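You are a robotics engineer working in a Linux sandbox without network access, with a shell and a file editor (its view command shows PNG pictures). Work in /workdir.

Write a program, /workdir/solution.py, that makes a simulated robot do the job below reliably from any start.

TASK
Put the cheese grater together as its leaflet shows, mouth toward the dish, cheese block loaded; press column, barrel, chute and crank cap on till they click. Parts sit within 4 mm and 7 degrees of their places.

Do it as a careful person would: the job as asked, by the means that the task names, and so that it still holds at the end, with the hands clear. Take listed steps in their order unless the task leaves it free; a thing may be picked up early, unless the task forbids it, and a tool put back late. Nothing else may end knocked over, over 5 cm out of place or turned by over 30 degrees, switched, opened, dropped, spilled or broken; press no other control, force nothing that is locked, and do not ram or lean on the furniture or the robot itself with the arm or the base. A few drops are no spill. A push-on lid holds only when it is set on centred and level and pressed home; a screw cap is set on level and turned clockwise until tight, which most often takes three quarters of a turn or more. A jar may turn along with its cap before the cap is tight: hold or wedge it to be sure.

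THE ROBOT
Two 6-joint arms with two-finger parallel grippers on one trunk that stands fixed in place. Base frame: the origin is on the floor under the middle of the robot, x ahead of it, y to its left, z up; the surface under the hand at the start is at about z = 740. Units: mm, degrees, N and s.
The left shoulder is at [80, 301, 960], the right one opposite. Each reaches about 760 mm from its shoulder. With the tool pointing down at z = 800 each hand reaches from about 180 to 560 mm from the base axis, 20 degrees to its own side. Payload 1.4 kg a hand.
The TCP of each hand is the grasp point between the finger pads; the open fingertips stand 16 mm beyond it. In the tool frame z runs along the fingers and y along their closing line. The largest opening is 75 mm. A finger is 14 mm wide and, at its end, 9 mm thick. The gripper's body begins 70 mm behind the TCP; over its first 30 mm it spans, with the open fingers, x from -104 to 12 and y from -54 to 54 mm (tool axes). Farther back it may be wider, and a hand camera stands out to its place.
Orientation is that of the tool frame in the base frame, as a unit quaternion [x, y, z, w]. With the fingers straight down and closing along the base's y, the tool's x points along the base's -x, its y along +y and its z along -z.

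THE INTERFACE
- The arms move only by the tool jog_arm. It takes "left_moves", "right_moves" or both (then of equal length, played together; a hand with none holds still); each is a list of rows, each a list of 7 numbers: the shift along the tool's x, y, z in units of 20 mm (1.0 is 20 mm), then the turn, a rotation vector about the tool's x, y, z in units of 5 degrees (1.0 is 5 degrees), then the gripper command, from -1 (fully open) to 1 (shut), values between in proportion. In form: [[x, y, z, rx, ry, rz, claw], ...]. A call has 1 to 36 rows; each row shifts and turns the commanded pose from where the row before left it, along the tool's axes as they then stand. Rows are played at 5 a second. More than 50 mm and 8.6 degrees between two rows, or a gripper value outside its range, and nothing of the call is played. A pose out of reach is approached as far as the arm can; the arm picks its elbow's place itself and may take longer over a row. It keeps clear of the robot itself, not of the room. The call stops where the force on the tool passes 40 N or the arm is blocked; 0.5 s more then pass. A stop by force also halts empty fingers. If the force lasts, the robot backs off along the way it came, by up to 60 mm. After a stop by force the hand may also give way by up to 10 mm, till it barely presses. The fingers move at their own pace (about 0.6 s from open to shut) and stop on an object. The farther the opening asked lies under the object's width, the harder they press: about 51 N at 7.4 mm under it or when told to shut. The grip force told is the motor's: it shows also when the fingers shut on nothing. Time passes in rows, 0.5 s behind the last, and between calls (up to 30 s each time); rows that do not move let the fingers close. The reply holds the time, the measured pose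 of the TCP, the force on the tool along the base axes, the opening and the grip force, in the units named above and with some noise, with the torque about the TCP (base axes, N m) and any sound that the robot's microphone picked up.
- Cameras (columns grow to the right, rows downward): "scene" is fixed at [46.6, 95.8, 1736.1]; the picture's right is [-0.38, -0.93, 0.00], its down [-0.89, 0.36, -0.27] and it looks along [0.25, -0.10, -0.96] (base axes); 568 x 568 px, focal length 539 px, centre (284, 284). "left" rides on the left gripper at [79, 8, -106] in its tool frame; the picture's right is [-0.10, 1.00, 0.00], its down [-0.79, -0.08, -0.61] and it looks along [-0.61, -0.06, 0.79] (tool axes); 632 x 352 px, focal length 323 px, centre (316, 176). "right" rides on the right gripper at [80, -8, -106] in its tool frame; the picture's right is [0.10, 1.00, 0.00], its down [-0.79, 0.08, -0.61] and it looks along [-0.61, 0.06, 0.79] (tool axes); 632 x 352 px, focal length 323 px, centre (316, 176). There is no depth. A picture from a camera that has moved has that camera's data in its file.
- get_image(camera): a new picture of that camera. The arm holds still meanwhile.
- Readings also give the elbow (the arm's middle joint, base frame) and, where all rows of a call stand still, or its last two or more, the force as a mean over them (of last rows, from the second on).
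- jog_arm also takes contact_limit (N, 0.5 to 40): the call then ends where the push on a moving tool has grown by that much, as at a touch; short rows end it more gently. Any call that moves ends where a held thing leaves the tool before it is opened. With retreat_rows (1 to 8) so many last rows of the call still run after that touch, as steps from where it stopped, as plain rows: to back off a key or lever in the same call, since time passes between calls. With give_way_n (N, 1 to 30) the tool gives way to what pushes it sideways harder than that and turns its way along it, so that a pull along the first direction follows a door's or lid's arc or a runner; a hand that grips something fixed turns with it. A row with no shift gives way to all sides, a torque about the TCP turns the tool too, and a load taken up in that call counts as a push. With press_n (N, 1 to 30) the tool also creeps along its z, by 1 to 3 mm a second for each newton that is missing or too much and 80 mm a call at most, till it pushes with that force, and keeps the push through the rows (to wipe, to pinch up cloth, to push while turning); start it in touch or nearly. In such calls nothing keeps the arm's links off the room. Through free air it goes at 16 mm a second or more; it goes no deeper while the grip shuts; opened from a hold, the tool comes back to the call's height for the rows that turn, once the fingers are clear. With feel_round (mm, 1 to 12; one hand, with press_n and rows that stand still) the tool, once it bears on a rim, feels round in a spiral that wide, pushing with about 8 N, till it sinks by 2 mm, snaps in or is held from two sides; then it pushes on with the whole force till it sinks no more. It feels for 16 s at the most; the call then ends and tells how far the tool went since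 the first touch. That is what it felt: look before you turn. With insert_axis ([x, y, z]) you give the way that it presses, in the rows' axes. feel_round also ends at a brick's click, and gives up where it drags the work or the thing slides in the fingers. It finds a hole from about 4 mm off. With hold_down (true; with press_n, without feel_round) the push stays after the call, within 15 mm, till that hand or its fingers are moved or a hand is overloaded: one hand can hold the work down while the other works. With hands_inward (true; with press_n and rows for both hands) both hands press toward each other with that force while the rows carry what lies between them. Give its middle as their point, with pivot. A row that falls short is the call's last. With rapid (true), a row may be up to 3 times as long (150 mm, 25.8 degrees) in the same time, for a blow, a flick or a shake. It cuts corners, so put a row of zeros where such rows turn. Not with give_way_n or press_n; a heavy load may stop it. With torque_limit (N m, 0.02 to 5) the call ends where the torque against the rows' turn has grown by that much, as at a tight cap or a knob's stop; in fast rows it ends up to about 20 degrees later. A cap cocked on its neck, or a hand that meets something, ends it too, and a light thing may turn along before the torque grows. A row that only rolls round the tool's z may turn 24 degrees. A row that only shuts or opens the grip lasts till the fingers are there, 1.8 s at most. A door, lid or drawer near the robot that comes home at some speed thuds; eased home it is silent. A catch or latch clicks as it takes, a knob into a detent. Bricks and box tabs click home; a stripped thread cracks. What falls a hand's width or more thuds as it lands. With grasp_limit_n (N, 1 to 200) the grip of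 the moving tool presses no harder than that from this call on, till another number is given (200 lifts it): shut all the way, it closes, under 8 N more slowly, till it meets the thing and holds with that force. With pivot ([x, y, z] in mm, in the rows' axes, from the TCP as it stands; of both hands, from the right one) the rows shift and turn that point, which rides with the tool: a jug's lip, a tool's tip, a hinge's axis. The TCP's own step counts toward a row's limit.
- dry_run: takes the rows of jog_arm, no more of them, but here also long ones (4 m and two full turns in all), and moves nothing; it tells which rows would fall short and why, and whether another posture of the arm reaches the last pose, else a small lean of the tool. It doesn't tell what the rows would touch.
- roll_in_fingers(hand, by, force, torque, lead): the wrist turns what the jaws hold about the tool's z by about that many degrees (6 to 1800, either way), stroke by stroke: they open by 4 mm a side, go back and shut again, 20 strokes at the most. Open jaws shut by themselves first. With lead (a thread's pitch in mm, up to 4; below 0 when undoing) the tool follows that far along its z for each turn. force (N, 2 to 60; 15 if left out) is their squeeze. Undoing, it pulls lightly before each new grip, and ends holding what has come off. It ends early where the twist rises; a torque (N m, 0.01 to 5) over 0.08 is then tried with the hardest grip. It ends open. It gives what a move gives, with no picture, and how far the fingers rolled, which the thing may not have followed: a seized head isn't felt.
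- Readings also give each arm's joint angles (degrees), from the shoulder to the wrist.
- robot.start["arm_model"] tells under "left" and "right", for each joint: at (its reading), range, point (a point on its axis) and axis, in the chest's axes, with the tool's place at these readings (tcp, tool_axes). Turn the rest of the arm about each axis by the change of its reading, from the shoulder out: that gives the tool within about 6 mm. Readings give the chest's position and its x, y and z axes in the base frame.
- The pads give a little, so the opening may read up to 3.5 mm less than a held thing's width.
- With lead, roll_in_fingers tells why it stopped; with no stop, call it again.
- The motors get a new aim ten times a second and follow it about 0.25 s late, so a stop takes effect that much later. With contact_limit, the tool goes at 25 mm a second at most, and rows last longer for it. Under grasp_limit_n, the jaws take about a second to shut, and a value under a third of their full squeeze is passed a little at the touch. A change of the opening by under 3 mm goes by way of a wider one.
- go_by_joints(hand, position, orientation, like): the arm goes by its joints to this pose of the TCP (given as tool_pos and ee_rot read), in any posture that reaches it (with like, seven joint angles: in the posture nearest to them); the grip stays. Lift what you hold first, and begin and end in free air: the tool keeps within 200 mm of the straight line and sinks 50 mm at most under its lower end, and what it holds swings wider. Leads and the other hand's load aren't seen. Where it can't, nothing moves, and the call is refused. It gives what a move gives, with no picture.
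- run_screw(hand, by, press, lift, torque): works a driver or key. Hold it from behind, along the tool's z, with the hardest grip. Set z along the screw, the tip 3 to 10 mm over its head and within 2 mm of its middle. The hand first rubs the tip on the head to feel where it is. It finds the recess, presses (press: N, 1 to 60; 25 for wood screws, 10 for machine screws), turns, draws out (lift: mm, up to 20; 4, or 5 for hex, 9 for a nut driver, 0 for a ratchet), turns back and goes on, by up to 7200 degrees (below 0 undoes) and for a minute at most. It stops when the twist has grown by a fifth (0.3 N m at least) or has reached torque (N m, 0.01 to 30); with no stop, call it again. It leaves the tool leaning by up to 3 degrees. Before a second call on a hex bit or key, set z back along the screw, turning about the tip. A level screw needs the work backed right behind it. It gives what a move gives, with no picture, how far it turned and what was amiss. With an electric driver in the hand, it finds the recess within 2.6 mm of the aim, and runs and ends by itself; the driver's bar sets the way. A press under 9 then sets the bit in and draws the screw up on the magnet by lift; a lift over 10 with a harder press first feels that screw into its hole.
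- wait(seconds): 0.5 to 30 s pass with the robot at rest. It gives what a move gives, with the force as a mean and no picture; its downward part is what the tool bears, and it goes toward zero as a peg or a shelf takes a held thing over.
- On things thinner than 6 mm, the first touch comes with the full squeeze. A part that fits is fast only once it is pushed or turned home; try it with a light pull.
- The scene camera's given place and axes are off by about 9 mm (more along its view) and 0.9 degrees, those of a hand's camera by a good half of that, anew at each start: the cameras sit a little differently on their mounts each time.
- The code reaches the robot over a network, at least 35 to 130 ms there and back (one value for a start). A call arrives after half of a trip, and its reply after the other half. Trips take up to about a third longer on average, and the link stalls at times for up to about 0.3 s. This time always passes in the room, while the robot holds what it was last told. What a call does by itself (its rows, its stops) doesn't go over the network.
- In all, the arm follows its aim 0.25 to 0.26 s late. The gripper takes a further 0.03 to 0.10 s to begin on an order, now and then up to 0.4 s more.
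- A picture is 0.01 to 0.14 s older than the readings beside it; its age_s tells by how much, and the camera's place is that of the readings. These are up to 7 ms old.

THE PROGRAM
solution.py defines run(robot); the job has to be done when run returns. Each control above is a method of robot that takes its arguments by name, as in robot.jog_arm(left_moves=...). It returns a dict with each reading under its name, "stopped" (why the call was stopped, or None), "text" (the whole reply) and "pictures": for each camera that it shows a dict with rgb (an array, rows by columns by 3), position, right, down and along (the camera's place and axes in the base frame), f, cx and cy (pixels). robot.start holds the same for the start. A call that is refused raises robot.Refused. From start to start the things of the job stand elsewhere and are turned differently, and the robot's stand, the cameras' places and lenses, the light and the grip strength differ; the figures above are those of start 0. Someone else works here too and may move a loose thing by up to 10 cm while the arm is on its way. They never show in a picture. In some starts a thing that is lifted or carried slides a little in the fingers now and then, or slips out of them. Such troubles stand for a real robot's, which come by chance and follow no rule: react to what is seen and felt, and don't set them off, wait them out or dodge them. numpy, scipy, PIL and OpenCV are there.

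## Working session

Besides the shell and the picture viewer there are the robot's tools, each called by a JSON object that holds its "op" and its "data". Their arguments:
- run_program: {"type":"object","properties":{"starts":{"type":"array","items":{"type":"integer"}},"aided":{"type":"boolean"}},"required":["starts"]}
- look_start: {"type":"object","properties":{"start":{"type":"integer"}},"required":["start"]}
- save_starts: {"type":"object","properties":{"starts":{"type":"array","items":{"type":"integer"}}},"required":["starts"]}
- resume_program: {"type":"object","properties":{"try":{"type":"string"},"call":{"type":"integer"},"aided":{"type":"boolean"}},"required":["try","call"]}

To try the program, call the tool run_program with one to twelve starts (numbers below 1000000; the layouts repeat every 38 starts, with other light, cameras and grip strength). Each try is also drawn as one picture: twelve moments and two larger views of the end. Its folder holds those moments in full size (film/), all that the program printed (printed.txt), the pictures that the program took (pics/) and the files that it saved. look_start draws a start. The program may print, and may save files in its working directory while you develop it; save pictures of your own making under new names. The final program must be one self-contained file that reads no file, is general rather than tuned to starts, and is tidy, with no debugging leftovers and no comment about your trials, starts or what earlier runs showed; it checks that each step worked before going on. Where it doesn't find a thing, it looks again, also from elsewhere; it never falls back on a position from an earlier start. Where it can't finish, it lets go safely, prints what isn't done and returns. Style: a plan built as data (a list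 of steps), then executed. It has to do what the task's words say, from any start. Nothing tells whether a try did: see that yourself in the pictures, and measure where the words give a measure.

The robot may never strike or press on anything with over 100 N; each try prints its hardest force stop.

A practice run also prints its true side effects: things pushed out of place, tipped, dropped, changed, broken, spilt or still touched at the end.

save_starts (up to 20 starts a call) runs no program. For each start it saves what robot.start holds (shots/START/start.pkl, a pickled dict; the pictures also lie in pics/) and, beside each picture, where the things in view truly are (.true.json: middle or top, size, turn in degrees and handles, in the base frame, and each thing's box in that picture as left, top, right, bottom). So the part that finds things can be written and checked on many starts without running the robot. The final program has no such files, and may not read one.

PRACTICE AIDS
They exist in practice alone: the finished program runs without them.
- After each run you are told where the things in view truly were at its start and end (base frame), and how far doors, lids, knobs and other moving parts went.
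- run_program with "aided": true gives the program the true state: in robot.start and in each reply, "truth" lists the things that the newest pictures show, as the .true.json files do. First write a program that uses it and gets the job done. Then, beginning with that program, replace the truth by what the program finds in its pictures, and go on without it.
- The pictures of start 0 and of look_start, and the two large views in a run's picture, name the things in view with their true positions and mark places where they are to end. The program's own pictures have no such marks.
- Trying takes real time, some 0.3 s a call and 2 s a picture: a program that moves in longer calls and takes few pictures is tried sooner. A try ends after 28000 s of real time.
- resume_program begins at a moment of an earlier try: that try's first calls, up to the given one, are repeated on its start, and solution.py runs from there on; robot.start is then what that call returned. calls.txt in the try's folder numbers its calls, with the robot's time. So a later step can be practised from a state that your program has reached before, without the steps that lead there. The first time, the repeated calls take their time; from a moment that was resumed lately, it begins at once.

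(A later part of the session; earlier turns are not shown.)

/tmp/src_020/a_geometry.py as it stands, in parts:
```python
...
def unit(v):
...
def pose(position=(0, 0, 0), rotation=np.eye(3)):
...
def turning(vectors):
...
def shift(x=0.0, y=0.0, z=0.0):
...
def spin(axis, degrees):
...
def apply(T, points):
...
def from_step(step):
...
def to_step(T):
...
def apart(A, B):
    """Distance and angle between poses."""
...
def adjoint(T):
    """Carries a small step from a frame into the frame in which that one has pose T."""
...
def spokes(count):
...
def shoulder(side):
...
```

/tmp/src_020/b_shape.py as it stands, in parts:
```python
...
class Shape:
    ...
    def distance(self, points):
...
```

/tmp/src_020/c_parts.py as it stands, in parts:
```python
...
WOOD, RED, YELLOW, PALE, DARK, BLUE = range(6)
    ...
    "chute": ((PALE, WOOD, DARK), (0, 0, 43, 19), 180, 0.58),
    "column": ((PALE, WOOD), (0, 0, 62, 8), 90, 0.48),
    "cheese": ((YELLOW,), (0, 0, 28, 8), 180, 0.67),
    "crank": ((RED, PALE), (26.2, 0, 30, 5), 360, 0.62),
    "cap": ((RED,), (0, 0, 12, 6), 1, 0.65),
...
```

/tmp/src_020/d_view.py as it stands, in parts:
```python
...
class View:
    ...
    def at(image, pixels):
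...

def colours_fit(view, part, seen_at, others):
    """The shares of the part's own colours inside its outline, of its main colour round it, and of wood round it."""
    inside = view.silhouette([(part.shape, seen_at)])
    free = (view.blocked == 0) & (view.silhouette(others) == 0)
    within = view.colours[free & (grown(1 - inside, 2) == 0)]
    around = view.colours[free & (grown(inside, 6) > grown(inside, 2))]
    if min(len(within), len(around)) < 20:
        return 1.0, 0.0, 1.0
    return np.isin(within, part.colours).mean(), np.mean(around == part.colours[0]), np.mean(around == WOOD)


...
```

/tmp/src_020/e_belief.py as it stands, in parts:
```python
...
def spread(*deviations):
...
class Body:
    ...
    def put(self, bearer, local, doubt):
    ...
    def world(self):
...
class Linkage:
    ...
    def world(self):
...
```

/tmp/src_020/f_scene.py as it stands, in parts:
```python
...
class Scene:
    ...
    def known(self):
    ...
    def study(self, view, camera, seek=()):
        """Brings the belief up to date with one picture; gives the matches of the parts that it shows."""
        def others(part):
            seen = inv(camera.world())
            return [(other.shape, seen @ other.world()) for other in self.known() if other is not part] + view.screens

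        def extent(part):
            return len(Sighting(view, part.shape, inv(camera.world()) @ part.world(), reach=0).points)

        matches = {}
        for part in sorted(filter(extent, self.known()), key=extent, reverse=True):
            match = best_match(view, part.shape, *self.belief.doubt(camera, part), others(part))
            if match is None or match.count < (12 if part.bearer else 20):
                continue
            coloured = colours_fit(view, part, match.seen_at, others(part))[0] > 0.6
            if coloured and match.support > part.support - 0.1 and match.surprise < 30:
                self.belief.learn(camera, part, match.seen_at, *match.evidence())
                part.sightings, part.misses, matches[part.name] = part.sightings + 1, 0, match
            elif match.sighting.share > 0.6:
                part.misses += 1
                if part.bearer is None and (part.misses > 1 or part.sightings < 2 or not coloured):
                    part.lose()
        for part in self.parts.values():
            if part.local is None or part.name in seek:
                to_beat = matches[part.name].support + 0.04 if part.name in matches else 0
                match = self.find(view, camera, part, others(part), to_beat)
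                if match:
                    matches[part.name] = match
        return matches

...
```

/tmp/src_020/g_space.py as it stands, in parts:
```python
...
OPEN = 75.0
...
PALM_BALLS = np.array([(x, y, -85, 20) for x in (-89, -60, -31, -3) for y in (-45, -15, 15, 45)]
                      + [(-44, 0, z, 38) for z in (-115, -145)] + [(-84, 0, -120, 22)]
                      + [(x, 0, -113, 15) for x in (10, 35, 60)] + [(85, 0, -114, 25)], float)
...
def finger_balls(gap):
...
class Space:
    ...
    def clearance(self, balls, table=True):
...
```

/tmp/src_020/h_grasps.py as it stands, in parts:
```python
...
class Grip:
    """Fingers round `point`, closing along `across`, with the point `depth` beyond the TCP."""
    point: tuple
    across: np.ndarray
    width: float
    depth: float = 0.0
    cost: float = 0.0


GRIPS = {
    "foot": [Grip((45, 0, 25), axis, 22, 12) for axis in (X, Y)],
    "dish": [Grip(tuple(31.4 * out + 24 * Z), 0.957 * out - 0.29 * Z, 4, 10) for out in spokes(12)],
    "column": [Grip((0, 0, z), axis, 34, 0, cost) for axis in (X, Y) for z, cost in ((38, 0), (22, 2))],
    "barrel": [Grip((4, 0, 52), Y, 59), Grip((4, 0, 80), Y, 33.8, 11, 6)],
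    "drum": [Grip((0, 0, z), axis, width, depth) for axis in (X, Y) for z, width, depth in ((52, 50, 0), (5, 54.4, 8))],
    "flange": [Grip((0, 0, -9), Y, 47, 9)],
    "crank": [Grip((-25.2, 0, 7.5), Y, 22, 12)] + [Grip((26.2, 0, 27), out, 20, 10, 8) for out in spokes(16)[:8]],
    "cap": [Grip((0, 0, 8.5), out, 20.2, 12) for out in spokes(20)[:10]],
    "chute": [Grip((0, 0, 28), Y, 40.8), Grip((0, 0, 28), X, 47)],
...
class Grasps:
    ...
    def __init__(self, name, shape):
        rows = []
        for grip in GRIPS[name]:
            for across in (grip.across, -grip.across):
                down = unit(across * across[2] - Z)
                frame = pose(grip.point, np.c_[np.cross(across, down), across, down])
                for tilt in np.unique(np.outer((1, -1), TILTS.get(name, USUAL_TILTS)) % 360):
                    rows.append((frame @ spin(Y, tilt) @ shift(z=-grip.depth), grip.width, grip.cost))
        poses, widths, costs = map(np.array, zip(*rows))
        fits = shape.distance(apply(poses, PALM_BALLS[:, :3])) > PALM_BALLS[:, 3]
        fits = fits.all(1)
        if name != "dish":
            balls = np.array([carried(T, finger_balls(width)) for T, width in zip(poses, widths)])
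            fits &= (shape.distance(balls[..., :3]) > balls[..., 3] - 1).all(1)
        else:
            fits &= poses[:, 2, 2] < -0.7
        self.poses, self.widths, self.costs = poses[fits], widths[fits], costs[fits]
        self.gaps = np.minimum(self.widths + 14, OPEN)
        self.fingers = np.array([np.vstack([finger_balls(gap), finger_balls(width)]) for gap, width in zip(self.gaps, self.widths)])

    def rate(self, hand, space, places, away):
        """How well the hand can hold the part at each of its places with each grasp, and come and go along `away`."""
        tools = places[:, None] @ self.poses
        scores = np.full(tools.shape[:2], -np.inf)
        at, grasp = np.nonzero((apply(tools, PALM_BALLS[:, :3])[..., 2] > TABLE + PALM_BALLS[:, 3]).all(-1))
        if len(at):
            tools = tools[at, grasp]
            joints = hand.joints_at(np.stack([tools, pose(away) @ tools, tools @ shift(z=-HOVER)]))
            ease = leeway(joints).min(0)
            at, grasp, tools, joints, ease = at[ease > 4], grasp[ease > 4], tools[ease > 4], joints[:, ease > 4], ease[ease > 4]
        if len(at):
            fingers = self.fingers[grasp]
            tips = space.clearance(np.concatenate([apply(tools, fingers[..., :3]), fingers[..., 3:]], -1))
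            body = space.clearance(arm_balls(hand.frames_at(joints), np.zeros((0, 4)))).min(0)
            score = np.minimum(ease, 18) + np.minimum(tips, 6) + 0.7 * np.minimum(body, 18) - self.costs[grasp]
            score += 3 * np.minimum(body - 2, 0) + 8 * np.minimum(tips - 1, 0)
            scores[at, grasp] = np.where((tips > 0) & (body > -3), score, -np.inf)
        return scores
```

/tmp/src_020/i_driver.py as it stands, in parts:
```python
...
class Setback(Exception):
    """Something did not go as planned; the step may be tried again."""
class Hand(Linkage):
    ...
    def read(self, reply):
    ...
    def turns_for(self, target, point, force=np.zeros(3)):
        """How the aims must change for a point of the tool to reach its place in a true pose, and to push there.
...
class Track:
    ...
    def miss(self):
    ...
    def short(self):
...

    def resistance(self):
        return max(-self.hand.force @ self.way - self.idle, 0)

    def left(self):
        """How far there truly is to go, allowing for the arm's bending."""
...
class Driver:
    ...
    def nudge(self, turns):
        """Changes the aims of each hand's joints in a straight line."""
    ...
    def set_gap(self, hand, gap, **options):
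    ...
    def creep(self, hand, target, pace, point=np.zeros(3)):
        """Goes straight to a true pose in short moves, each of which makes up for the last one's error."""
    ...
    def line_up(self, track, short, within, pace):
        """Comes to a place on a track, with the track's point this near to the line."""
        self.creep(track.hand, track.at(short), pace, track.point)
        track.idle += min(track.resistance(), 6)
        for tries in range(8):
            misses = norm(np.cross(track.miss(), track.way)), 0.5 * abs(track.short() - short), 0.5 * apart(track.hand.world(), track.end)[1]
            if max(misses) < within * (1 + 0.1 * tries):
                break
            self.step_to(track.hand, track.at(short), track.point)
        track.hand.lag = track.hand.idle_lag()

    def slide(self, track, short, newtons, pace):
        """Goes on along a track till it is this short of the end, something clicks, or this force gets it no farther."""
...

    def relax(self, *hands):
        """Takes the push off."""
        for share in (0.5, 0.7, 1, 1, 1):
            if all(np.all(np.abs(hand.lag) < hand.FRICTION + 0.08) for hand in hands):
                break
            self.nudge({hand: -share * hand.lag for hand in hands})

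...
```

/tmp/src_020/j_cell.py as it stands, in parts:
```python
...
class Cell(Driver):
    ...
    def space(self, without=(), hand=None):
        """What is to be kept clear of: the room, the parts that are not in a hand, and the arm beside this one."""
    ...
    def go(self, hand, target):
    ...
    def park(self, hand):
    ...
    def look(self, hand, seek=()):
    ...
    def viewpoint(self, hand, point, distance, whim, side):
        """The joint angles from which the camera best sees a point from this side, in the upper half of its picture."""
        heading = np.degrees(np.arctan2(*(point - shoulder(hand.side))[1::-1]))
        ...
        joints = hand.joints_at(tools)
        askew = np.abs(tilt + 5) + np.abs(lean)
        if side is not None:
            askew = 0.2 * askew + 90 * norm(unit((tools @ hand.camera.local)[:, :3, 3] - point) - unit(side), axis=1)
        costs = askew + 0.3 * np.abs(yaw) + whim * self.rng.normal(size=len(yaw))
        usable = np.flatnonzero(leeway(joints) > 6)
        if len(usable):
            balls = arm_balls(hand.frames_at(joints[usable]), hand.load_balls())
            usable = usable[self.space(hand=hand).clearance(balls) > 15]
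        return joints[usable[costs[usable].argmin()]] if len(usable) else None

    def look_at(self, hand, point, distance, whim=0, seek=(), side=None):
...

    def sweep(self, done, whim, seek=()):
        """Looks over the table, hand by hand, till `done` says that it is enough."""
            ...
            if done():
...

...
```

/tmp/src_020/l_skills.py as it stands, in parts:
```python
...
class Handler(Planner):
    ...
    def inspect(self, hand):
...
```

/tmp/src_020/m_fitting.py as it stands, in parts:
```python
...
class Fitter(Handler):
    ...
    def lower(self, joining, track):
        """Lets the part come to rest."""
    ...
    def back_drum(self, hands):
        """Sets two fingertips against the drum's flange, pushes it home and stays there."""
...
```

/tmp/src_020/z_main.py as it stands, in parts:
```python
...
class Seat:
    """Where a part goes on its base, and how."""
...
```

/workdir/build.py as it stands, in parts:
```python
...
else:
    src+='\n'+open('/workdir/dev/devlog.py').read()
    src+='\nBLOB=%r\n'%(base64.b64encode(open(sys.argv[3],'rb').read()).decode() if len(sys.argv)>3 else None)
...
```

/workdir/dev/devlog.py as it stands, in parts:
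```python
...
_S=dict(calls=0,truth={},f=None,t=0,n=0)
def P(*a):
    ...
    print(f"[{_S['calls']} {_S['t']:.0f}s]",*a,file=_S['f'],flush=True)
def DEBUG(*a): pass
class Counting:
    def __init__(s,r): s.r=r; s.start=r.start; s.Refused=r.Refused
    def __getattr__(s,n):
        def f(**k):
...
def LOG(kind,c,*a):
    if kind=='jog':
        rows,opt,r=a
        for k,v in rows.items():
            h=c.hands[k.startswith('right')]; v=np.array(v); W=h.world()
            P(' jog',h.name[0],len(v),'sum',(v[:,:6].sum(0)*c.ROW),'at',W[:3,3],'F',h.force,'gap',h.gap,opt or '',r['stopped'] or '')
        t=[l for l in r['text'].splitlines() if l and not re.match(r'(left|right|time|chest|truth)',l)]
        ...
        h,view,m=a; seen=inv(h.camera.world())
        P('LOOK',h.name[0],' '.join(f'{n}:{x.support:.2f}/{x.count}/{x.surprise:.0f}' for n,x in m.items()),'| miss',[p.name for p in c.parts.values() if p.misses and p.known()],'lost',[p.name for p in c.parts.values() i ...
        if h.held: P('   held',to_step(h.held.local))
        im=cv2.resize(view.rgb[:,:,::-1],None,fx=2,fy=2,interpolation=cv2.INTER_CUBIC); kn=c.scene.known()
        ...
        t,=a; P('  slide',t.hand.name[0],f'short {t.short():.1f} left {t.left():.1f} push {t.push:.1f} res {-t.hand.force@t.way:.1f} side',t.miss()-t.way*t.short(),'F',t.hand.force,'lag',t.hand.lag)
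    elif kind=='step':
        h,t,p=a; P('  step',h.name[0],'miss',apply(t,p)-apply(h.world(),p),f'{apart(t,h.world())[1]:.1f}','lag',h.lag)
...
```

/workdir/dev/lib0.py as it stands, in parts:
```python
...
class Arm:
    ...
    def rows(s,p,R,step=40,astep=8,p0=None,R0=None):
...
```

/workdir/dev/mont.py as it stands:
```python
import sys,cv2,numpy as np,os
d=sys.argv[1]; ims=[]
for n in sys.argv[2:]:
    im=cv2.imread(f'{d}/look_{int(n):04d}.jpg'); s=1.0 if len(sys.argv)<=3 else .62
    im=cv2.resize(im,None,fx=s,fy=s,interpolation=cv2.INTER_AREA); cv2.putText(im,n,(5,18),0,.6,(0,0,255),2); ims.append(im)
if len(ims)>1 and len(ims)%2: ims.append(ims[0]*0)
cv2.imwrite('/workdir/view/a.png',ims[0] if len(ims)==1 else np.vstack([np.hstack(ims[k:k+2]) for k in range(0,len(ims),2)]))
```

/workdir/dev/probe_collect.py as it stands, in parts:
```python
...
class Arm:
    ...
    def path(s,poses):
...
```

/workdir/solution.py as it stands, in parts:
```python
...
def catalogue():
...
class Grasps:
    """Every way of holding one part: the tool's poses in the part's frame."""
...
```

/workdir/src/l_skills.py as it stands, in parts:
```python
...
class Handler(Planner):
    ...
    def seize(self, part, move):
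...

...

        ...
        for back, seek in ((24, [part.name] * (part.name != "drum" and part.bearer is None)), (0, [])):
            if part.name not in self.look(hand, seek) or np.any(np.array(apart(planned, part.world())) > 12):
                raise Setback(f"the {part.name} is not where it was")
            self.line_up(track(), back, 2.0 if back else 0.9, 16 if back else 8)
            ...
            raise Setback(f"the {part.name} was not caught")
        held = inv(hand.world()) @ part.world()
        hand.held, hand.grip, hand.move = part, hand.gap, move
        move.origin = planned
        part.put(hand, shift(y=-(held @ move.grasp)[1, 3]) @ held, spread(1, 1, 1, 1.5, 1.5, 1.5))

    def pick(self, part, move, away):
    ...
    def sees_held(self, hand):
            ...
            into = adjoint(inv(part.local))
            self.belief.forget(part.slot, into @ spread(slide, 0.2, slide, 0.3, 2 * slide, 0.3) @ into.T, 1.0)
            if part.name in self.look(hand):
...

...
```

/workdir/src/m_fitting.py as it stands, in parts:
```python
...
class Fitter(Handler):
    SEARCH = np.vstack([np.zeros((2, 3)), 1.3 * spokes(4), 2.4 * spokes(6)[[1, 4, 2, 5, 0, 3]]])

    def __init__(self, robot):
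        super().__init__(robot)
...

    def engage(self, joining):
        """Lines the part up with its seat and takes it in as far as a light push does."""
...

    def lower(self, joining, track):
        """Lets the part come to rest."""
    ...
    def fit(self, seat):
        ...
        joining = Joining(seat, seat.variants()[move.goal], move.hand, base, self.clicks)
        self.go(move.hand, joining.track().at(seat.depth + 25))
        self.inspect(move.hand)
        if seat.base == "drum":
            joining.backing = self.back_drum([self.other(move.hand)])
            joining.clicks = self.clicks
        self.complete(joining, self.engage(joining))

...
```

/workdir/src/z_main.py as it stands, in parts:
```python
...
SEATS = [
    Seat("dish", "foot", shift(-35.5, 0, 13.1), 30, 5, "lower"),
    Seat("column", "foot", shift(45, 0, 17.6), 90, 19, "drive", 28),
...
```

View /workdir/view/a.png

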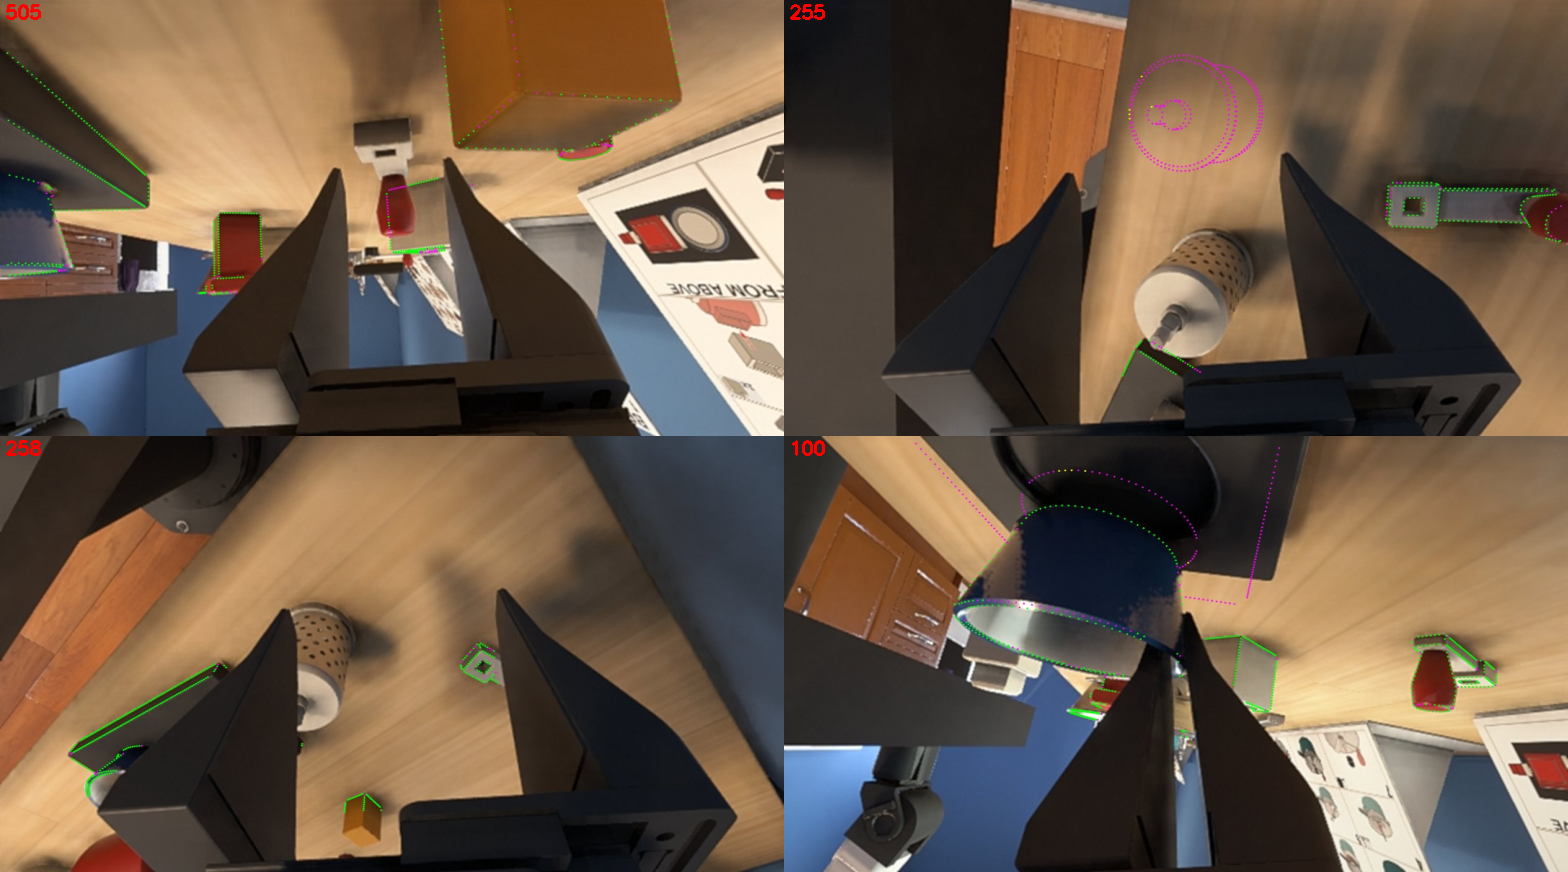

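```bash
cd /workdir && sed -n 569,602p runs/020_start5/log.txt | cut -c1-170; cat runs/020_start5/printed.txt | head -20; grep -n "^3[45][0-9] " runs/020_start5/calls.txt | head -20 | tr '\n' ';'
```

```text
[345 418s] CHOOSE dish [404.4  81.4 740. ] yaw 20 tilt 0 truth@345 [399.0, 73.0, 757.0] yaw 92.0 tilt 0 z [740.0, 775.0] take 37 end 37 direct 37 stops 1 score 37
[346 423s]  jog l 14 sum [-180.2   87.3  125.3   32.3  -14.8   51.6] at [431.4 136.2 815.9] F [-4.3 -0.6  0.9] gap 17.9  
[347 424s]  jog l 1 sum [0. 0. 0. 0. 0. 0.] at [431.5 136.2 815.9] F [-3.6  1.   0.9] gap 17.9  
[348 424s] LOOK l dish:0.76/289/2 chute:0.78/162/2 hopper:0.82/202/2 pusher:0.78/202/2 crank:0.72/201/0 column:0.69/149/3 cheese:0.69/63/2 | miss [] lost []
[349 426s]  jog l 2 sum [ 0.2 -1.1 12.6  0.2 -0.1 -0.5] at [430.8 128.7 806.6] F [ 0.  -0.3  2.1] gap 17.9  
[349 426s]   step l miss [1.3 0.3 0.3] 0.3 lag [ 0.1  0.1  0.1 -0.8 -0.3  0.5]
[350 427s]  jog l 2 sum [-0.9  2.4 11.2 -0.2 -0.4  0.3] at [432.5 120.3 798.6] F [0.  0.3 1.3] gap 17.9  
[350 427s]   step l miss [ 0.7  1.2 -0.1] 0.5 lag [-0.1  0.3 -0.2  0.  -0.3 -0. ]
[351 428s]  jog l 2 sum [-2.3  3.6 11.4 -0.2 -0.4  1.5] at [435.5 114.2 789.6] F [-1.9  0.6  2.2] gap 17.9  
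[351 428s]   step l miss [-1.3 -0.   0.4] 0.5 lag [ 0.1  0.2 -0.4 -0.  -0.3 -0. ]
[352 429s]  jog l 1 sum [0. 0. 0. 0. 0. 0.] at [435.5 114.4 788.8] F [-3.9  1.2  1.2] gap 17.9  
[353 429s] LOOK l hopper:0.82/397/1 dish:0.70/241/4 chute:0.74/147/1 pusher:0.75/185/1 crank:0.73/181/4 column:0.86/44/2 foot:0.90/35/2 | miss [] lost []
[354 431s]  jog l 2 sum [-0.7  0.6  9.1 -0.  -0.2 -0.5] at [435.2 107.6 786.6] F [-2.9  4.9  7.8] gap 18.0  
[354 431s]   step l miss [ 0.3  2.5 -3.9] 1.4 lag [ 0.2  0.5 -0.1 -0.6  0.7 -0.2]
[355 432s]  jog l 2 sum [ 3.4  1.5  9.1 -0.5  1.2  0.7] at [435.1  99.8 784.5] F [-1.2  6.7 16.7] gap 18.3  
[355 432s]   step l miss [-0.4  4.7 -7.3] 2.5 lag [ 0.4  0.4  0.4 -1.   2.9 -0.9]
[356 433s]  jog l 2 sum [-3.5 -3.  -1.7  1.  -1.  -0.7] at [435.1  99.1 785.3] F [ 0.8  3.4 12.1] gap 18.3  
[357 434s]  jog l 2 sum [-3.3 -2.  -1.5  0.8 -0.9 -0.6] at [435.   98.3 786. ] F [-2.   5.  10.6] gap 18.2  
[358 435s]  jog l 2 sum [-2.1 -1.7 -0.5  0.6 -0.6 -0.5] at [435.2  97.2 786.2] F [-3.6  3.6  6.8] gap 18.2  
[358 435s] SETBACK step_to < creep < line_up < seize < pick < set_aside :: <run_path>.Setback: the left hand met something
[359 436s]  jog l 3 sum [  5.8  -1.7 -17.1  -0.4   1.5  -0.2] at [430.8 109.3 790.1] F [-0.2 -0.6 -2.3] gap 18.1  
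[359 436s]   step l miss [3.1 0.9 6. ] 1.1 lag [-0.3 -1.1  0.1  0.7  0.6 -0.8]
[360 438s]  jog l 3 sum [  0.4  -0.1 -21.1  -1.4   0.9   0.5] at [432.7 124.2 806.6] F [ 5.  -1.7 -2.3] gap 18.1  
[360 438s]   step l miss [ 0.  -0.9 -0.6] 0.5 lag [ 0.1  0.2 -0.3  0.9  0.5 -0.2]
[361 439s]  jog l 3 sum [  3.1   0.2 -17.3  -0.5   1.2  -0. ] at [432.5 137.1 817. ] F [-0.1 -1.1 -2.8] gap 18.1  
[361 439s]   step l miss [-1.1 -0.9 -1.1] 0.3 lag [-0.  -0.2 -0.   0.5  0.6 -0.2]
[361 439s] STEP stand the foot where both hands can work
[361 439s] STAND [309.3 192.6 740. ] yaw 103 tilt 0 -> [320. 160. 740.] yaw 103 tilt 0 ['dish'] truth@353 [305.0, 185.0, 758.0] yaw 103.0 tilt 0 z [740.0, 776.0]
[361 439s] CHOOSE dish [404.3  81.6 740. ] yaw 20 tilt 0 truth@353 [399.0, 73.0, 757.0] yaw 92.0 tilt 0 z [740.0, 775.0] take 37 end 37 direct 37 stops 1 score 37
[362 444s]  jog l 16 sum [ 122.8  -17.  -339.6  -46.5   -2.2  -56.9] at [ 254.7  305.8 1082.7] F [ 0.7 -0.1  2.4] gap 18.1  
[363 448s]  jog r 17 sum [-160.5  209.5  382.7  -37.3    7.8  -39.1] at [426.1  29.4 825.9] F [-5.  -3.7 -0.1] gap 18.1  
[364 449s]  jog r 1 sum [0. 0. 0. 0. 0. 0.] at [426.2  29.5 825.8] F [-5.  -3.7  1.4] gap 18.1  
[365 449s] LOOK r barrel:0.75/216/1 foot:0.75/205/0 crank:0.77/207/2 cap:0.84/93/2 drum:0.69/76/0 chute:0.90/24/0 cheese:0.81/20/0 dish:0.72/304/1 | miss [] lost []
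[365 449s] SETBACK seize < pick < set_aside < move_foot < attempt :: <run_path>.Setback: the dish is not where it was
setback: the dish did not go in
setback: the foot is not where it was
setback: the left hand met something
setback: the dish is not where it was
setback: the column is not seen in the fingers
setback: the column is not seen in the fingers
setback: the column is not where it was
setback: the column is not seen in the fingers
setback: the column is not seen in the fingers
setback: the column is not seen in the fingers
not done: put the column in its place; put the barrel in its place; put the drum in its place; put the crank in its place; put the cap in its place; put the chute in its place; put the cheese in its place; put the pusher in its place
340:340 411.5 s jog_arm;341:341 412.4 s jog_arm;342:342 412.5 s get_image;343:343 417.1 s jog_arm;344:344 417.9 s jog_arm;345:345 418.0 s get_image;346:346 423.4 s jog_arm;347:347 424.3 s jog_arm;348:348 424.4 s get_image;349:349 426.2 s jog_arm;350:350 427.2 s jog_arm;351:351 428.2 s jog_arm;352:352 429.1 s jog_arm;353:353 429.2 s get_image;354:354 430.9 s jog_arm;355:355 431.9 s jog_arm;356:356 433.0 s jog_arm;357:357 434.1 s jog_arm;358:358 435.2 s jog_arm;359:359 436.4 s jog_arm;
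```

```bash
cd /workdir && rm -f view/a.png && python dev/mont.py runs/020_start5 349 353 365 76
```

```text
[ WARN:0@0.011] global loadsave.cpp:275 findDecoder imread_('runs/020_start5/look_0349.jpg'): can't open/read file: check file path/integrity
Traceback (most recent call last):
  File "/workdir/dev/mont.py", line 5, in <module>
    im=cv2.resize(im,None,fx=s,fy=s,interpolation=cv2.INTER_AREA); cv2.putText(im,n,(5,18),0,.6,(0,0,255),2); ims.append(im)
cv2.error: OpenCV(4.12.0) /io/opencv/modules/imgproc/src/resize.cpp:4208: error: (-215:Assertion failed) !ssize.empty() in function 'resize'
```

View /workdir/view/a.png

```text
The path /workdir/view/a.png does not exist. Please provide a valid path.
```

```bash
cd /workdir && rm -f view/a.png && python dev/mont.py runs/020_start5 348 353 365 76
```

```text
(no output)
```

View /workdir/view/a.png

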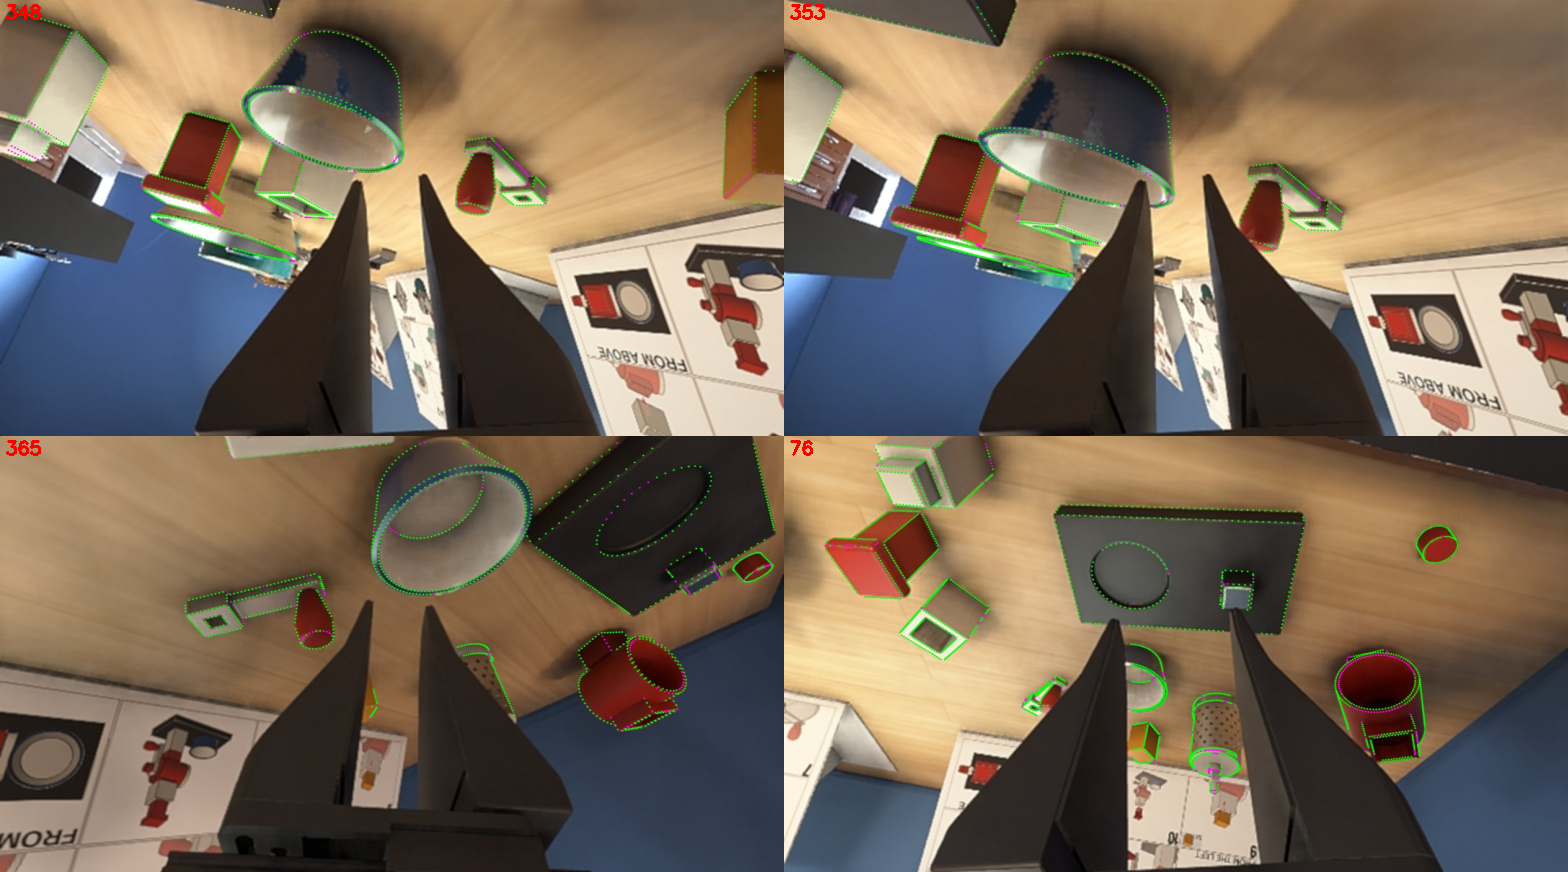

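```bash
cd /workdir && cp -r src /tmp/src_020b && python - <<'EOF'
import re
def sub(f,a,b,n=1):
    s=open(f).read(); assert s.count(a)>=1,(f,a); 
    if n==1: assert s.count(a)==1,(f,a,s.count(a))
    open(f,'w').write(s.replace(a,b))
# colours
sub('src/c_parts.py','"column": ((PALE, WOOD),','"column": ((PALE, WOOD, DARK),')
sub('src/c_parts.py','"crank": ((RED, PALE),','"crank": ((RED, PALE, DARK),')
sub('src/d_view.py','''def colours_fit(view, part, seen_at, others):
    """The shares of the part's own colours inside its outline, of its main colour round it, and of wood round it."""''','''def colours_fit(view, part, seen_at, others, shades=()):
    """The shares of the part's colours and these shades inside its outline, and of its main colour and of wood round it."""''')
sub('src/d_view.py','np.isin(within, part.colours).mean()','np.isin(within, part.colours + shades).mean()')
sub('src/f_scene.py','''            coloured = colours_fit(view, part, match.seen_at, others(part))[0] > 0.6
            if coloured and match.support > part.support - 0.1 and match.surprise < 30:
''','''            coloured = colours_fit(view, part, match.seen_at, others(part), (DARK,))[0] > 0.6
            DOUBT(part, match, colours_fit(view, part, match.seen_at, others(part), (DARK,))[0])  # dev
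            if match.support > part.support + (-0.1 if coloured else 0.15) and match.surprise < 30:
''')
sub('src/f_scene.py','''(part.misses > 1 or part.sightings < 2 or not coloured)''','''(part.misses > 1 or part.sightings < 2 or match.support < 0.3)''')
# grips
sub('src/h_grasps.py','''    """Fingers round `point`, closing along `across`, with the point `depth` beyond the TCP."""''','''    """Fingers round `point`, closing along `across`, with the point `depth` beyond the TCP; `flat` if on flat faces."""''')
sub('src/h_grasps.py','''    cost: float = 0.0

''','''    cost: float = 0.0
    flat: bool = True

''')
sub('src/h_grasps.py','0.957 * out - 0.29 * Z, 4, 10)','0.957 * out - 0.29 * Z, 4, 10, flat=False)')
sub('src/h_grasps.py','Grip((4, 0, 52), Y, 59)','Grip((4, 0, 52), Y, 59, flat=False)')
sub('src/h_grasps.py','Grip((0, 0, z), axis, width, depth) for','Grip((0, 0, z), axis, width, depth, flat=False) for')
sub('src/h_grasps.py','out, 20, 10, 8)','out, 20, 10, 8, False)')
sub('src/h_grasps.py','out, 20.2, 12)','out, 20.2, 12, flat=False)')
s=open('src/h_grasps.py').read()
a=s.index('                    rows.append((frame'); b=s.index('    def rate(')
s=s[:a]+'''                    rows.append((frame @ spin(Y, tilt) @ shift(z=-grip.depth), grip.width, grip.cost, grip.flat))
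        poses, widths, costs, flats = map(np.array, zip(*rows))
        gaps = np.minimum(widths + (20 if name == "dish" else 14), OPEN)
        opened, shut = (np.array([finger_balls(gap) for gap in openings]) for openings in (gaps, widths))
        fits = (shape.distance(apply(poses, PALM_BALLS[:, :3])) > PALM_BALLS[:, 3]).all(1)
        if name == "dish":
            x, y, z = np.moveaxis(apply(poses, opened[..., :3]), -1, 0)
            fits &= (np.hypot(np.hypot(x, y) - 34.5, z - 33) > opened[..., 3] + 5).all(1) & (poses[:, 2, 2] < -0.7)
        else:
            fits &= (shape.distance(apply(poses, shut[..., :3])) > shut[..., 3] - 1).all(1)
        self.poses, self.widths, self.gaps, self.costs, self.flats = (values[fits] for values in (poses, widths, gaps, costs, flats))
        self.fingers = np.hstack([opened, shut])[fits]

'''+s[b:]
open('src/h_grasps.py','w').write(s)
# seize
sub('src/l_skills.py','''            if part.name not in self.look(hand, seek) or np.any(np.array(apart(planned, part.world())) > 12):
''','''            seen = part.name in self.look(hand, seek)
            if not (seen or back == 0 and part.known()) or max(apart(planned, part.world())) > 12:
''')
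sub('src/l_skills.py','''        held = inv(hand.world()) @ part.world()
        hand.held, hand.grip, hand.move = part, hand.gap, move
        move.origin = planned
        part.put(hand, shift(y=-(held @ move.grasp)[1, 3]) @ held, spread(1, 1, 1, 1.5, 1.5, 1.5))
''','''        hand.held, hand.grip, hand.move, move.origin = part, hand.gap, move, planned
        in_pads = to_step(inv(hand.world()) @ part.world() @ move.grasp) * (1, 0, 1, 0, 1, 0)
        play, into = 0.3 if move.grasps.flats[move.index] else 1.8, adjoint(move.grasp)
        part.put(hand, from_step(in_pads) @ inv(move.grasp), into @ spread(1, 0.5, 1, play, 1.5, play) @ into.T)
''')
sub('src/l_skills.py','spread(slide, 0.2, slide, 0.3, 2 * slide, 0.3)','spread(slide, 0.2, slide, 0.15 * slide, 2 * slide, 0.15 * slide)')
# viewpoint
sub('src/j_cell.py','''        askew = np.abs(tilt + 5) + np.abs(lean)
        if side is not None:
            askew = 0.2 * askew + 90 * norm(unit((tools @ hand.camera.local)[:, :3, 3] - point) - unit(side), axis=1)
''','''        space, askew = self.space(hand=hand), np.abs(tilt + 5) + np.abs(lean)
        if side is not None:
            lines = unit((tools @ hand.camera.local)[:, :3, 3] - point)
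            sight = np.r_[point, 0] + np.c_[lines, 0 * yaw][:, None] * np.linspace(60, distance, 8)[:, None]
            askew = 0.2 * askew + 90 * norm(lines - unit(side), axis=1) - 3 * np.minimum(space.clearance(sight), 10)
''')
sub('src/j_cell.py','usable[self.space(hand=hand).clearance(balls) > 15]','usable[space.clearance(balls) > 15]')
sub('src/j_cell.py','''    def sweep(self''','''    def look_across(self, hand, point):
        """Looks at a point near one hand with the other hand's camera, across the first one's line of sight."""
        other = self.other(hand)
        across = unit(np.cross(point - hand.camera.world()[:3, 3], Z))
        across *= np.sign(across @ (shoulder(other.side) - shoulder(hand.side) - 200 * X))
        self.set_gap(other, OPEN)
        return self.look_at(other, point, 220, side=across + 0.5 * Z)

    def sweep(self''')
# engage
s=open('src/m_fitting.py').read()
a=s.index('    def engage('); b=s.index('    def lower(')
s=s[:a]+'''    def hover(self, joining):
        """Holds the part before its seat and looks at the two with both cameras."""
        hand, foot = joining.hand, self.parts["foot"]
        grater, planned = [part for part in self.scene.known() if part is foot or isinstance(part.bearer, Part)], foot.world()
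        track, sightings = joining.track(), sum(part.sightings for part in grater)
        self.go(hand, track.at(joining.seat.depth + 25))
        self.inspect(hand)
        self.look_across(hand, apply(track.at(joining.seat.depth + 10), track.point))
        if not foot.known() or sum(part.sightings for part in grater) == sightings or max(apart(planned, foot.world())) > 10:
            foot.sightings = 0
            raise Setback("the grater is not where it was")
        if joining.seat.base == "drum":
            joining.backing = self.back_drum([self.other(hand)])
            joining.clicks = self.clicks
        else:
            self.park(self.other(hand))

    def engage(self, joining):
        """Lines the part up with its seat and takes it in as far as a light push does."""
        hand, seat = joining.hand, joining.seat
        for reach in (2.6, 3.4, 4.2):
            self.creep(hand, joining.track().at(seat.depth + 9), 9)
            self.inspect(hand)
            if not joining.base.known():
                raise Setback(f"the {seat.base} is not where it was")
            track = joining.track()
            self.line_up(track, seat.depth + 2, 0.6, 3.6)
            LOG("press", self, joining, "lined")  # dev
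            self.slide(track, seat.depth - 6, 4, 1.5)
            LOG("press", self, joining, "touched")  # dev
            if self.feel_round(track, seat.depth - 4.5, reach, 2.5 * (seat.period > 30)):
                self.slide(track, seat.left, 4, 3 if seat.left else 2)
                LOG("press", self, joining, "engaged")  # dev
                return track
            LOG("press", self, joining, "missed")  # dev
            self.relax(hand)
        raise Setback(f"the {seat.part} did not go in")

'''+s[b:]
s=s.replace('''    SEARCH = np.vstack([np.zeros((2, 3)), 1.3 * spokes(4), 2.4 * spokes(6)[[1, 4, 2, 5, 0, 3]]])

''','')
s=s.replace('''        self.go(move.hand, joining.track().at(seat.depth + 25))
        self.inspect(move.hand)
        if seat.base == "drum":
            joining.backing = self.back_drum([self.other(move.hand)])
            joining.clicks = self.clicks
''','''        self.hover(joining)
''')
open('src/m_fitting.py','w').write(s)
sub('src/z_main.py','Seat("dish", "foot", shift(-35.5, 0, 13.1), 30, 5,','Seat("dish", "foot", shift(-35.5, 0, 13.1), 30, 7,')
sub('src/i_driver.py','''    def relax(self''','''    def feel_round(self, track, short, reach, twist):
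        """Slides in a spiral over a rim, twisting to and fro, till the track goes on to this depth; tells whether it did."""
        hand, centre = track.hand, apply(track.end, track.point)
        end, first, drag = track.end, unit(np.cross(track.way, (0.6, 0.5, 0.6))), 1.0
        for k in range(int(np.pi * reach ** 2)):
            if track.left() < short:
                break
            radius, before = np.sqrt((k + 1) / np.pi), track.short()
            aside = radius * turning(360 * radius * track.way) @ first
            track.end = pose(centre + aside) @ spin(track.way, twist * np.sin(1.1 * k)) @ pose(-centre) @ end
            wanted = track.aside()
            self.nudge({hand: hand.turns_for(track.at(before - 0.7), track.point, 1.5 * track.way + drag * unit(wanted))})
            drag = np.clip(drag + 1.5 * track.aside() @ wanted / (wanted @ wanted + 0.2) - 0.2, 0, 3.5)
            LOG("feel", self, track, aside, drag)  # dev
            if before - track.short() > 0.9:
                track.yield_sideways()
                self.slide(track, short - 1.5, 4, 1.5)
        track.yield_sideways()
        return track.left() < short

    def relax(self''')
sub('src/i_driver.py','''    def resistance(self):''','''    def aside(self):
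        return self.miss() - self.short() * self.way

    def yield_sideways(self):
        """Moves the track over to where the point is."""
        self.end = pose(-self.aside()) @ self.end

    def resistance(self):''')
sub('src/i_driver.py','norm(np.cross(track.miss(), track.way))','norm(track.aside())')
sub('dev/devlog.py','''def DEBUG(*a): pass
''','''def DEBUG(*a): pass
def DOUBT(p,m,own):
    if not (m.support>p.support+(-0.1 if own>.6 else .15) and m.surprise<30) and (m.sighting.share>.4): _S.setdefault('doubt',[]).append(f'{p.name}(s{m.support:.2f} n{m.count} u{m.surprise:.0f} c{own:.2f} v{m.sighting.share:.2f})')
''')
sub('dev/devlog.py','''[p.name for p in c.parts.values() if not p.known()])
''','''[p.name for p in c.parts.values() if not p.known()],*_S.pop('doubt',[]))
        for n,(k,t) in _S['truth'].items():
            p=c.parts[n]; was=_S.setdefault('was',{}).get(n)
            if p.bearer is not None and not (was and was[2] is p.bearer): _S['was'].pop(n,None); was=None
            if p.bearer in c.hands: continue
            if was and (norm(np.subtract(was[1],t['centre']))>6 or n=='foot' and abs(was[3]-t['yaw'])>3): P('MOVED',n,was[0],was[1],was[3],'->',k,t['centre'],t['yaw'],'tilt',t['tilt'])
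            if k==_S['calls'] or was: _S['was'][n]=(k,t['centre'],p.bearer,t['yaw'])
''')
sub('dev/devlog.py','''    elif kind=='step':''','''    elif kind=='feel':
        t,w,d=a; P('  feel',f'short {t.short():.1f} left {t.left():.1f} res {-t.hand.force@t.way:.1f} drag {d:.1f} want',w,'at',w-t.aside(),'F',t.hand.force,f'{apart(t.end,t.hand.world())[1]:.1f}')
    elif kind=='step':''')
sub('dev/devlog.py','''        rows,opt,r=a
''','''        rows,opt,r=a
        for h in c.hands:
            if h.held: _S.setdefault('was',{}).pop(h.held.name,None)
''')
EOF
grep -n "aside" src/m_fitting.py; cat dev/fake.py | head -70
```

```text
8:        self.aside, self.twist, self.backing = np.zeros(3), 0.0, None
12:        end = there @ pose(tip + self.aside) @ spin(Z, self.twist) @ pose(-tip) @ inv(self.part.local)
46:        """Sets aside a loose part without which a carry would be much easier; tells whether there was one."""
55:                self.set_aside(others[count - 1], self.parts["foot"].world(), hands)
# smoke test: kinematic fake robot, truth-seeded belief
import sys,os,pickle,json,time; sys.path.insert(0,'/workdir'); D='/tmp/fk'+os.environ.get('FK',''); os.makedirs(D,exist_ok=True); os.chdir(D)
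from solution import *
import solution
solution.CHECKPOINT=lambda c,t:solution.P('STEP',t)
def true_pose(t): return standing(t['centre'][0],t['centre'][1],t['yaw'])
def layout(s):
    d=[t for c in ('scene','left','right') for t in json.load(open(f'/workdir/shots/{s}/pics/000_{c}.true.json'))['things']]
    T={solution._NAMES.get(t['name'],t['name']):true_pose(t) for t in d}; T['hopper']=T['mill hopper']@shift(-35); room=Room()
    room.wall=T['hopper'][1,3]+708; room.leaflet=T['hopper'][0,3]+35+230; room.mill=T['hopper'][1,3]-80
    return {n:T[n] for n in LOOKS},room
class Fake:
    Refused=RuntimeError
    def __init__(s,k):
        s.start=pickle.load(open(f'/workdir/shots/{k}/start.pkl','rb')); s.r={k:v for k,v in s.start.items()}; s.r['text']=''; s.r['stopped']=None; s.width={}; s.cmd={}; s.want=0
    def jog_arm(s,**kw):
        for h in SIDES:
            if h+'_moves' in kw:
                T=pose(s.r[h+'_tool_pos'],Rotation.from_quat(s.r[h+'_ee_rot']).as_matrix()); assert 0<len(kw[h+'_moves'])<=36
                q=joints_for(SIDES[h],T); C=s.cmd.get(h,T); H=np.array([.1,.2,.12,.7,.5,.6])
                for row in kw[h+'_moves']:
                    st=np.array(row[:6])*Driver.ROW; assert norm(st[:3])<=50 and norm(st[3:])<=8.6,st
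                    C=C@from_step(st); c=joints_for(SIDES[h],C); q=np.clip(q,c-H,c+H)
                s.cmd[h]=C; T=linkage(SIDES[h],q)[-1]; s.r[h+'_joint angles']=list(np.insert(q,2,0).round(1))
                if row[6]<1: s.width[h]=0
                s.r[h+'_tool_pos']=list(T[:3,3].round(1)); s.r[h+'_ee_rot']=list(Rotation.from_matrix(T[:3,:3]).as_quat().round(3)); s.r[h+'_finger_gap']=max((1-row[6])*37.5,s.want*(row[6]==1))
        return s.r
    def get_image(s,camera): return s.r
def seeded(k):
    f=Fitter(Counting(Fake(k))); T,f.room=layout(k)
    for n,p in f.parts.items(): p.lay(T[n],1,1); p.sightings=5
    pl=[T[n][:2,3] for n in T if n!='hopper']; f.span=np.min(pl,0),np.max(pl,0)
    def look(hand,seek=()):
        for p in f.parts.values(): p.sightings+=1
        return {n:None for n in f.parts}
    f.look=look; slide=f.slide; leave=f.leave
    def l2(j,short):
        leave(j,0)
    f.leave=l2
    def d2(j,t): f.clicks+=1; return t
    f.drive=f.pinch=d2
    seize=f.seize
    def p2(part,move): f.robot.r.want=move.width; seize(part,move)
    f.seize=p2; f.view=None; f.scene.square_scores=lambda *a:1.0*(np.abs(ROLLS-1)<.5)
    return f
if __name__=='__main__':
    for k in map(int,sys.argv[1:]):
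        f=seeded(k); t=time.time(); solution._S['calls']=0; solution.P('=====',k); execute(f); print(k,'calls',solution._S['calls'],'secs',round(time.time()-t),flush=True)
```

```bash
cd /workdir && cat > dev/ed.py <<'EOF'
def sub(f,a,b,n=1):
    f='/workdir/'+f; s=open(f).read(); assert s.count(a)==n,(f,a,s.count(a))
    open(f,'w').write(s.replace(a,b))
def between(f,a,b,new):
    f='/workdir/'+f; s=open(f).read(); assert s.count(a)==1,(f,a,s.count(a)); i=s.index(a); j=s.index(b,i+1) if b else len(s)
    open(f,'w').write(s[:i]+new+s[j:])
EOF
python - <<'EOF'
import sys; sys.path.insert(0,'/workdir/dev')
from ed import *
sub('src/m_fitting.py','end = there @ pose(tip + self.aside) @ spin','end = pose(self.aside) @ there @ pose(tip) @ spin')
sub('src/m_fitting.py','''2.5 * (seat.period > 30)):
''','''2.5 * (seat.period > 30)):
                joining.aside = -joining.track().aside()
''')
EOF
export OMP_NUM_THREADS=1 OPENBLAS_NUM_THREADS=1; python build.py dev && python - <<'EOF'
import sys; sys.path.insert(0,'/workdir')
from solution import *
sh=catalogue(); g=Grasps('dish',sh['dish']); print(len(g.poses), np.unique(np.degrees(np.arccos(-g.poses[:,2,2])).round()))
EOF
time python dev/fake.py 1 5; grep -c . /tmp/fk/log.txt; grep 'SETBACK' /tmp/fk/log.txt | head
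```

```text
2309 lines
144 [17. 22. 27. 34. 40.]
the grater is put together
1 calls 434 secs 13
the grater is put together
5 calls 431 secs 13
1706
real	0m26.404s
user	0m25.882s
sys	0m0.480s
```

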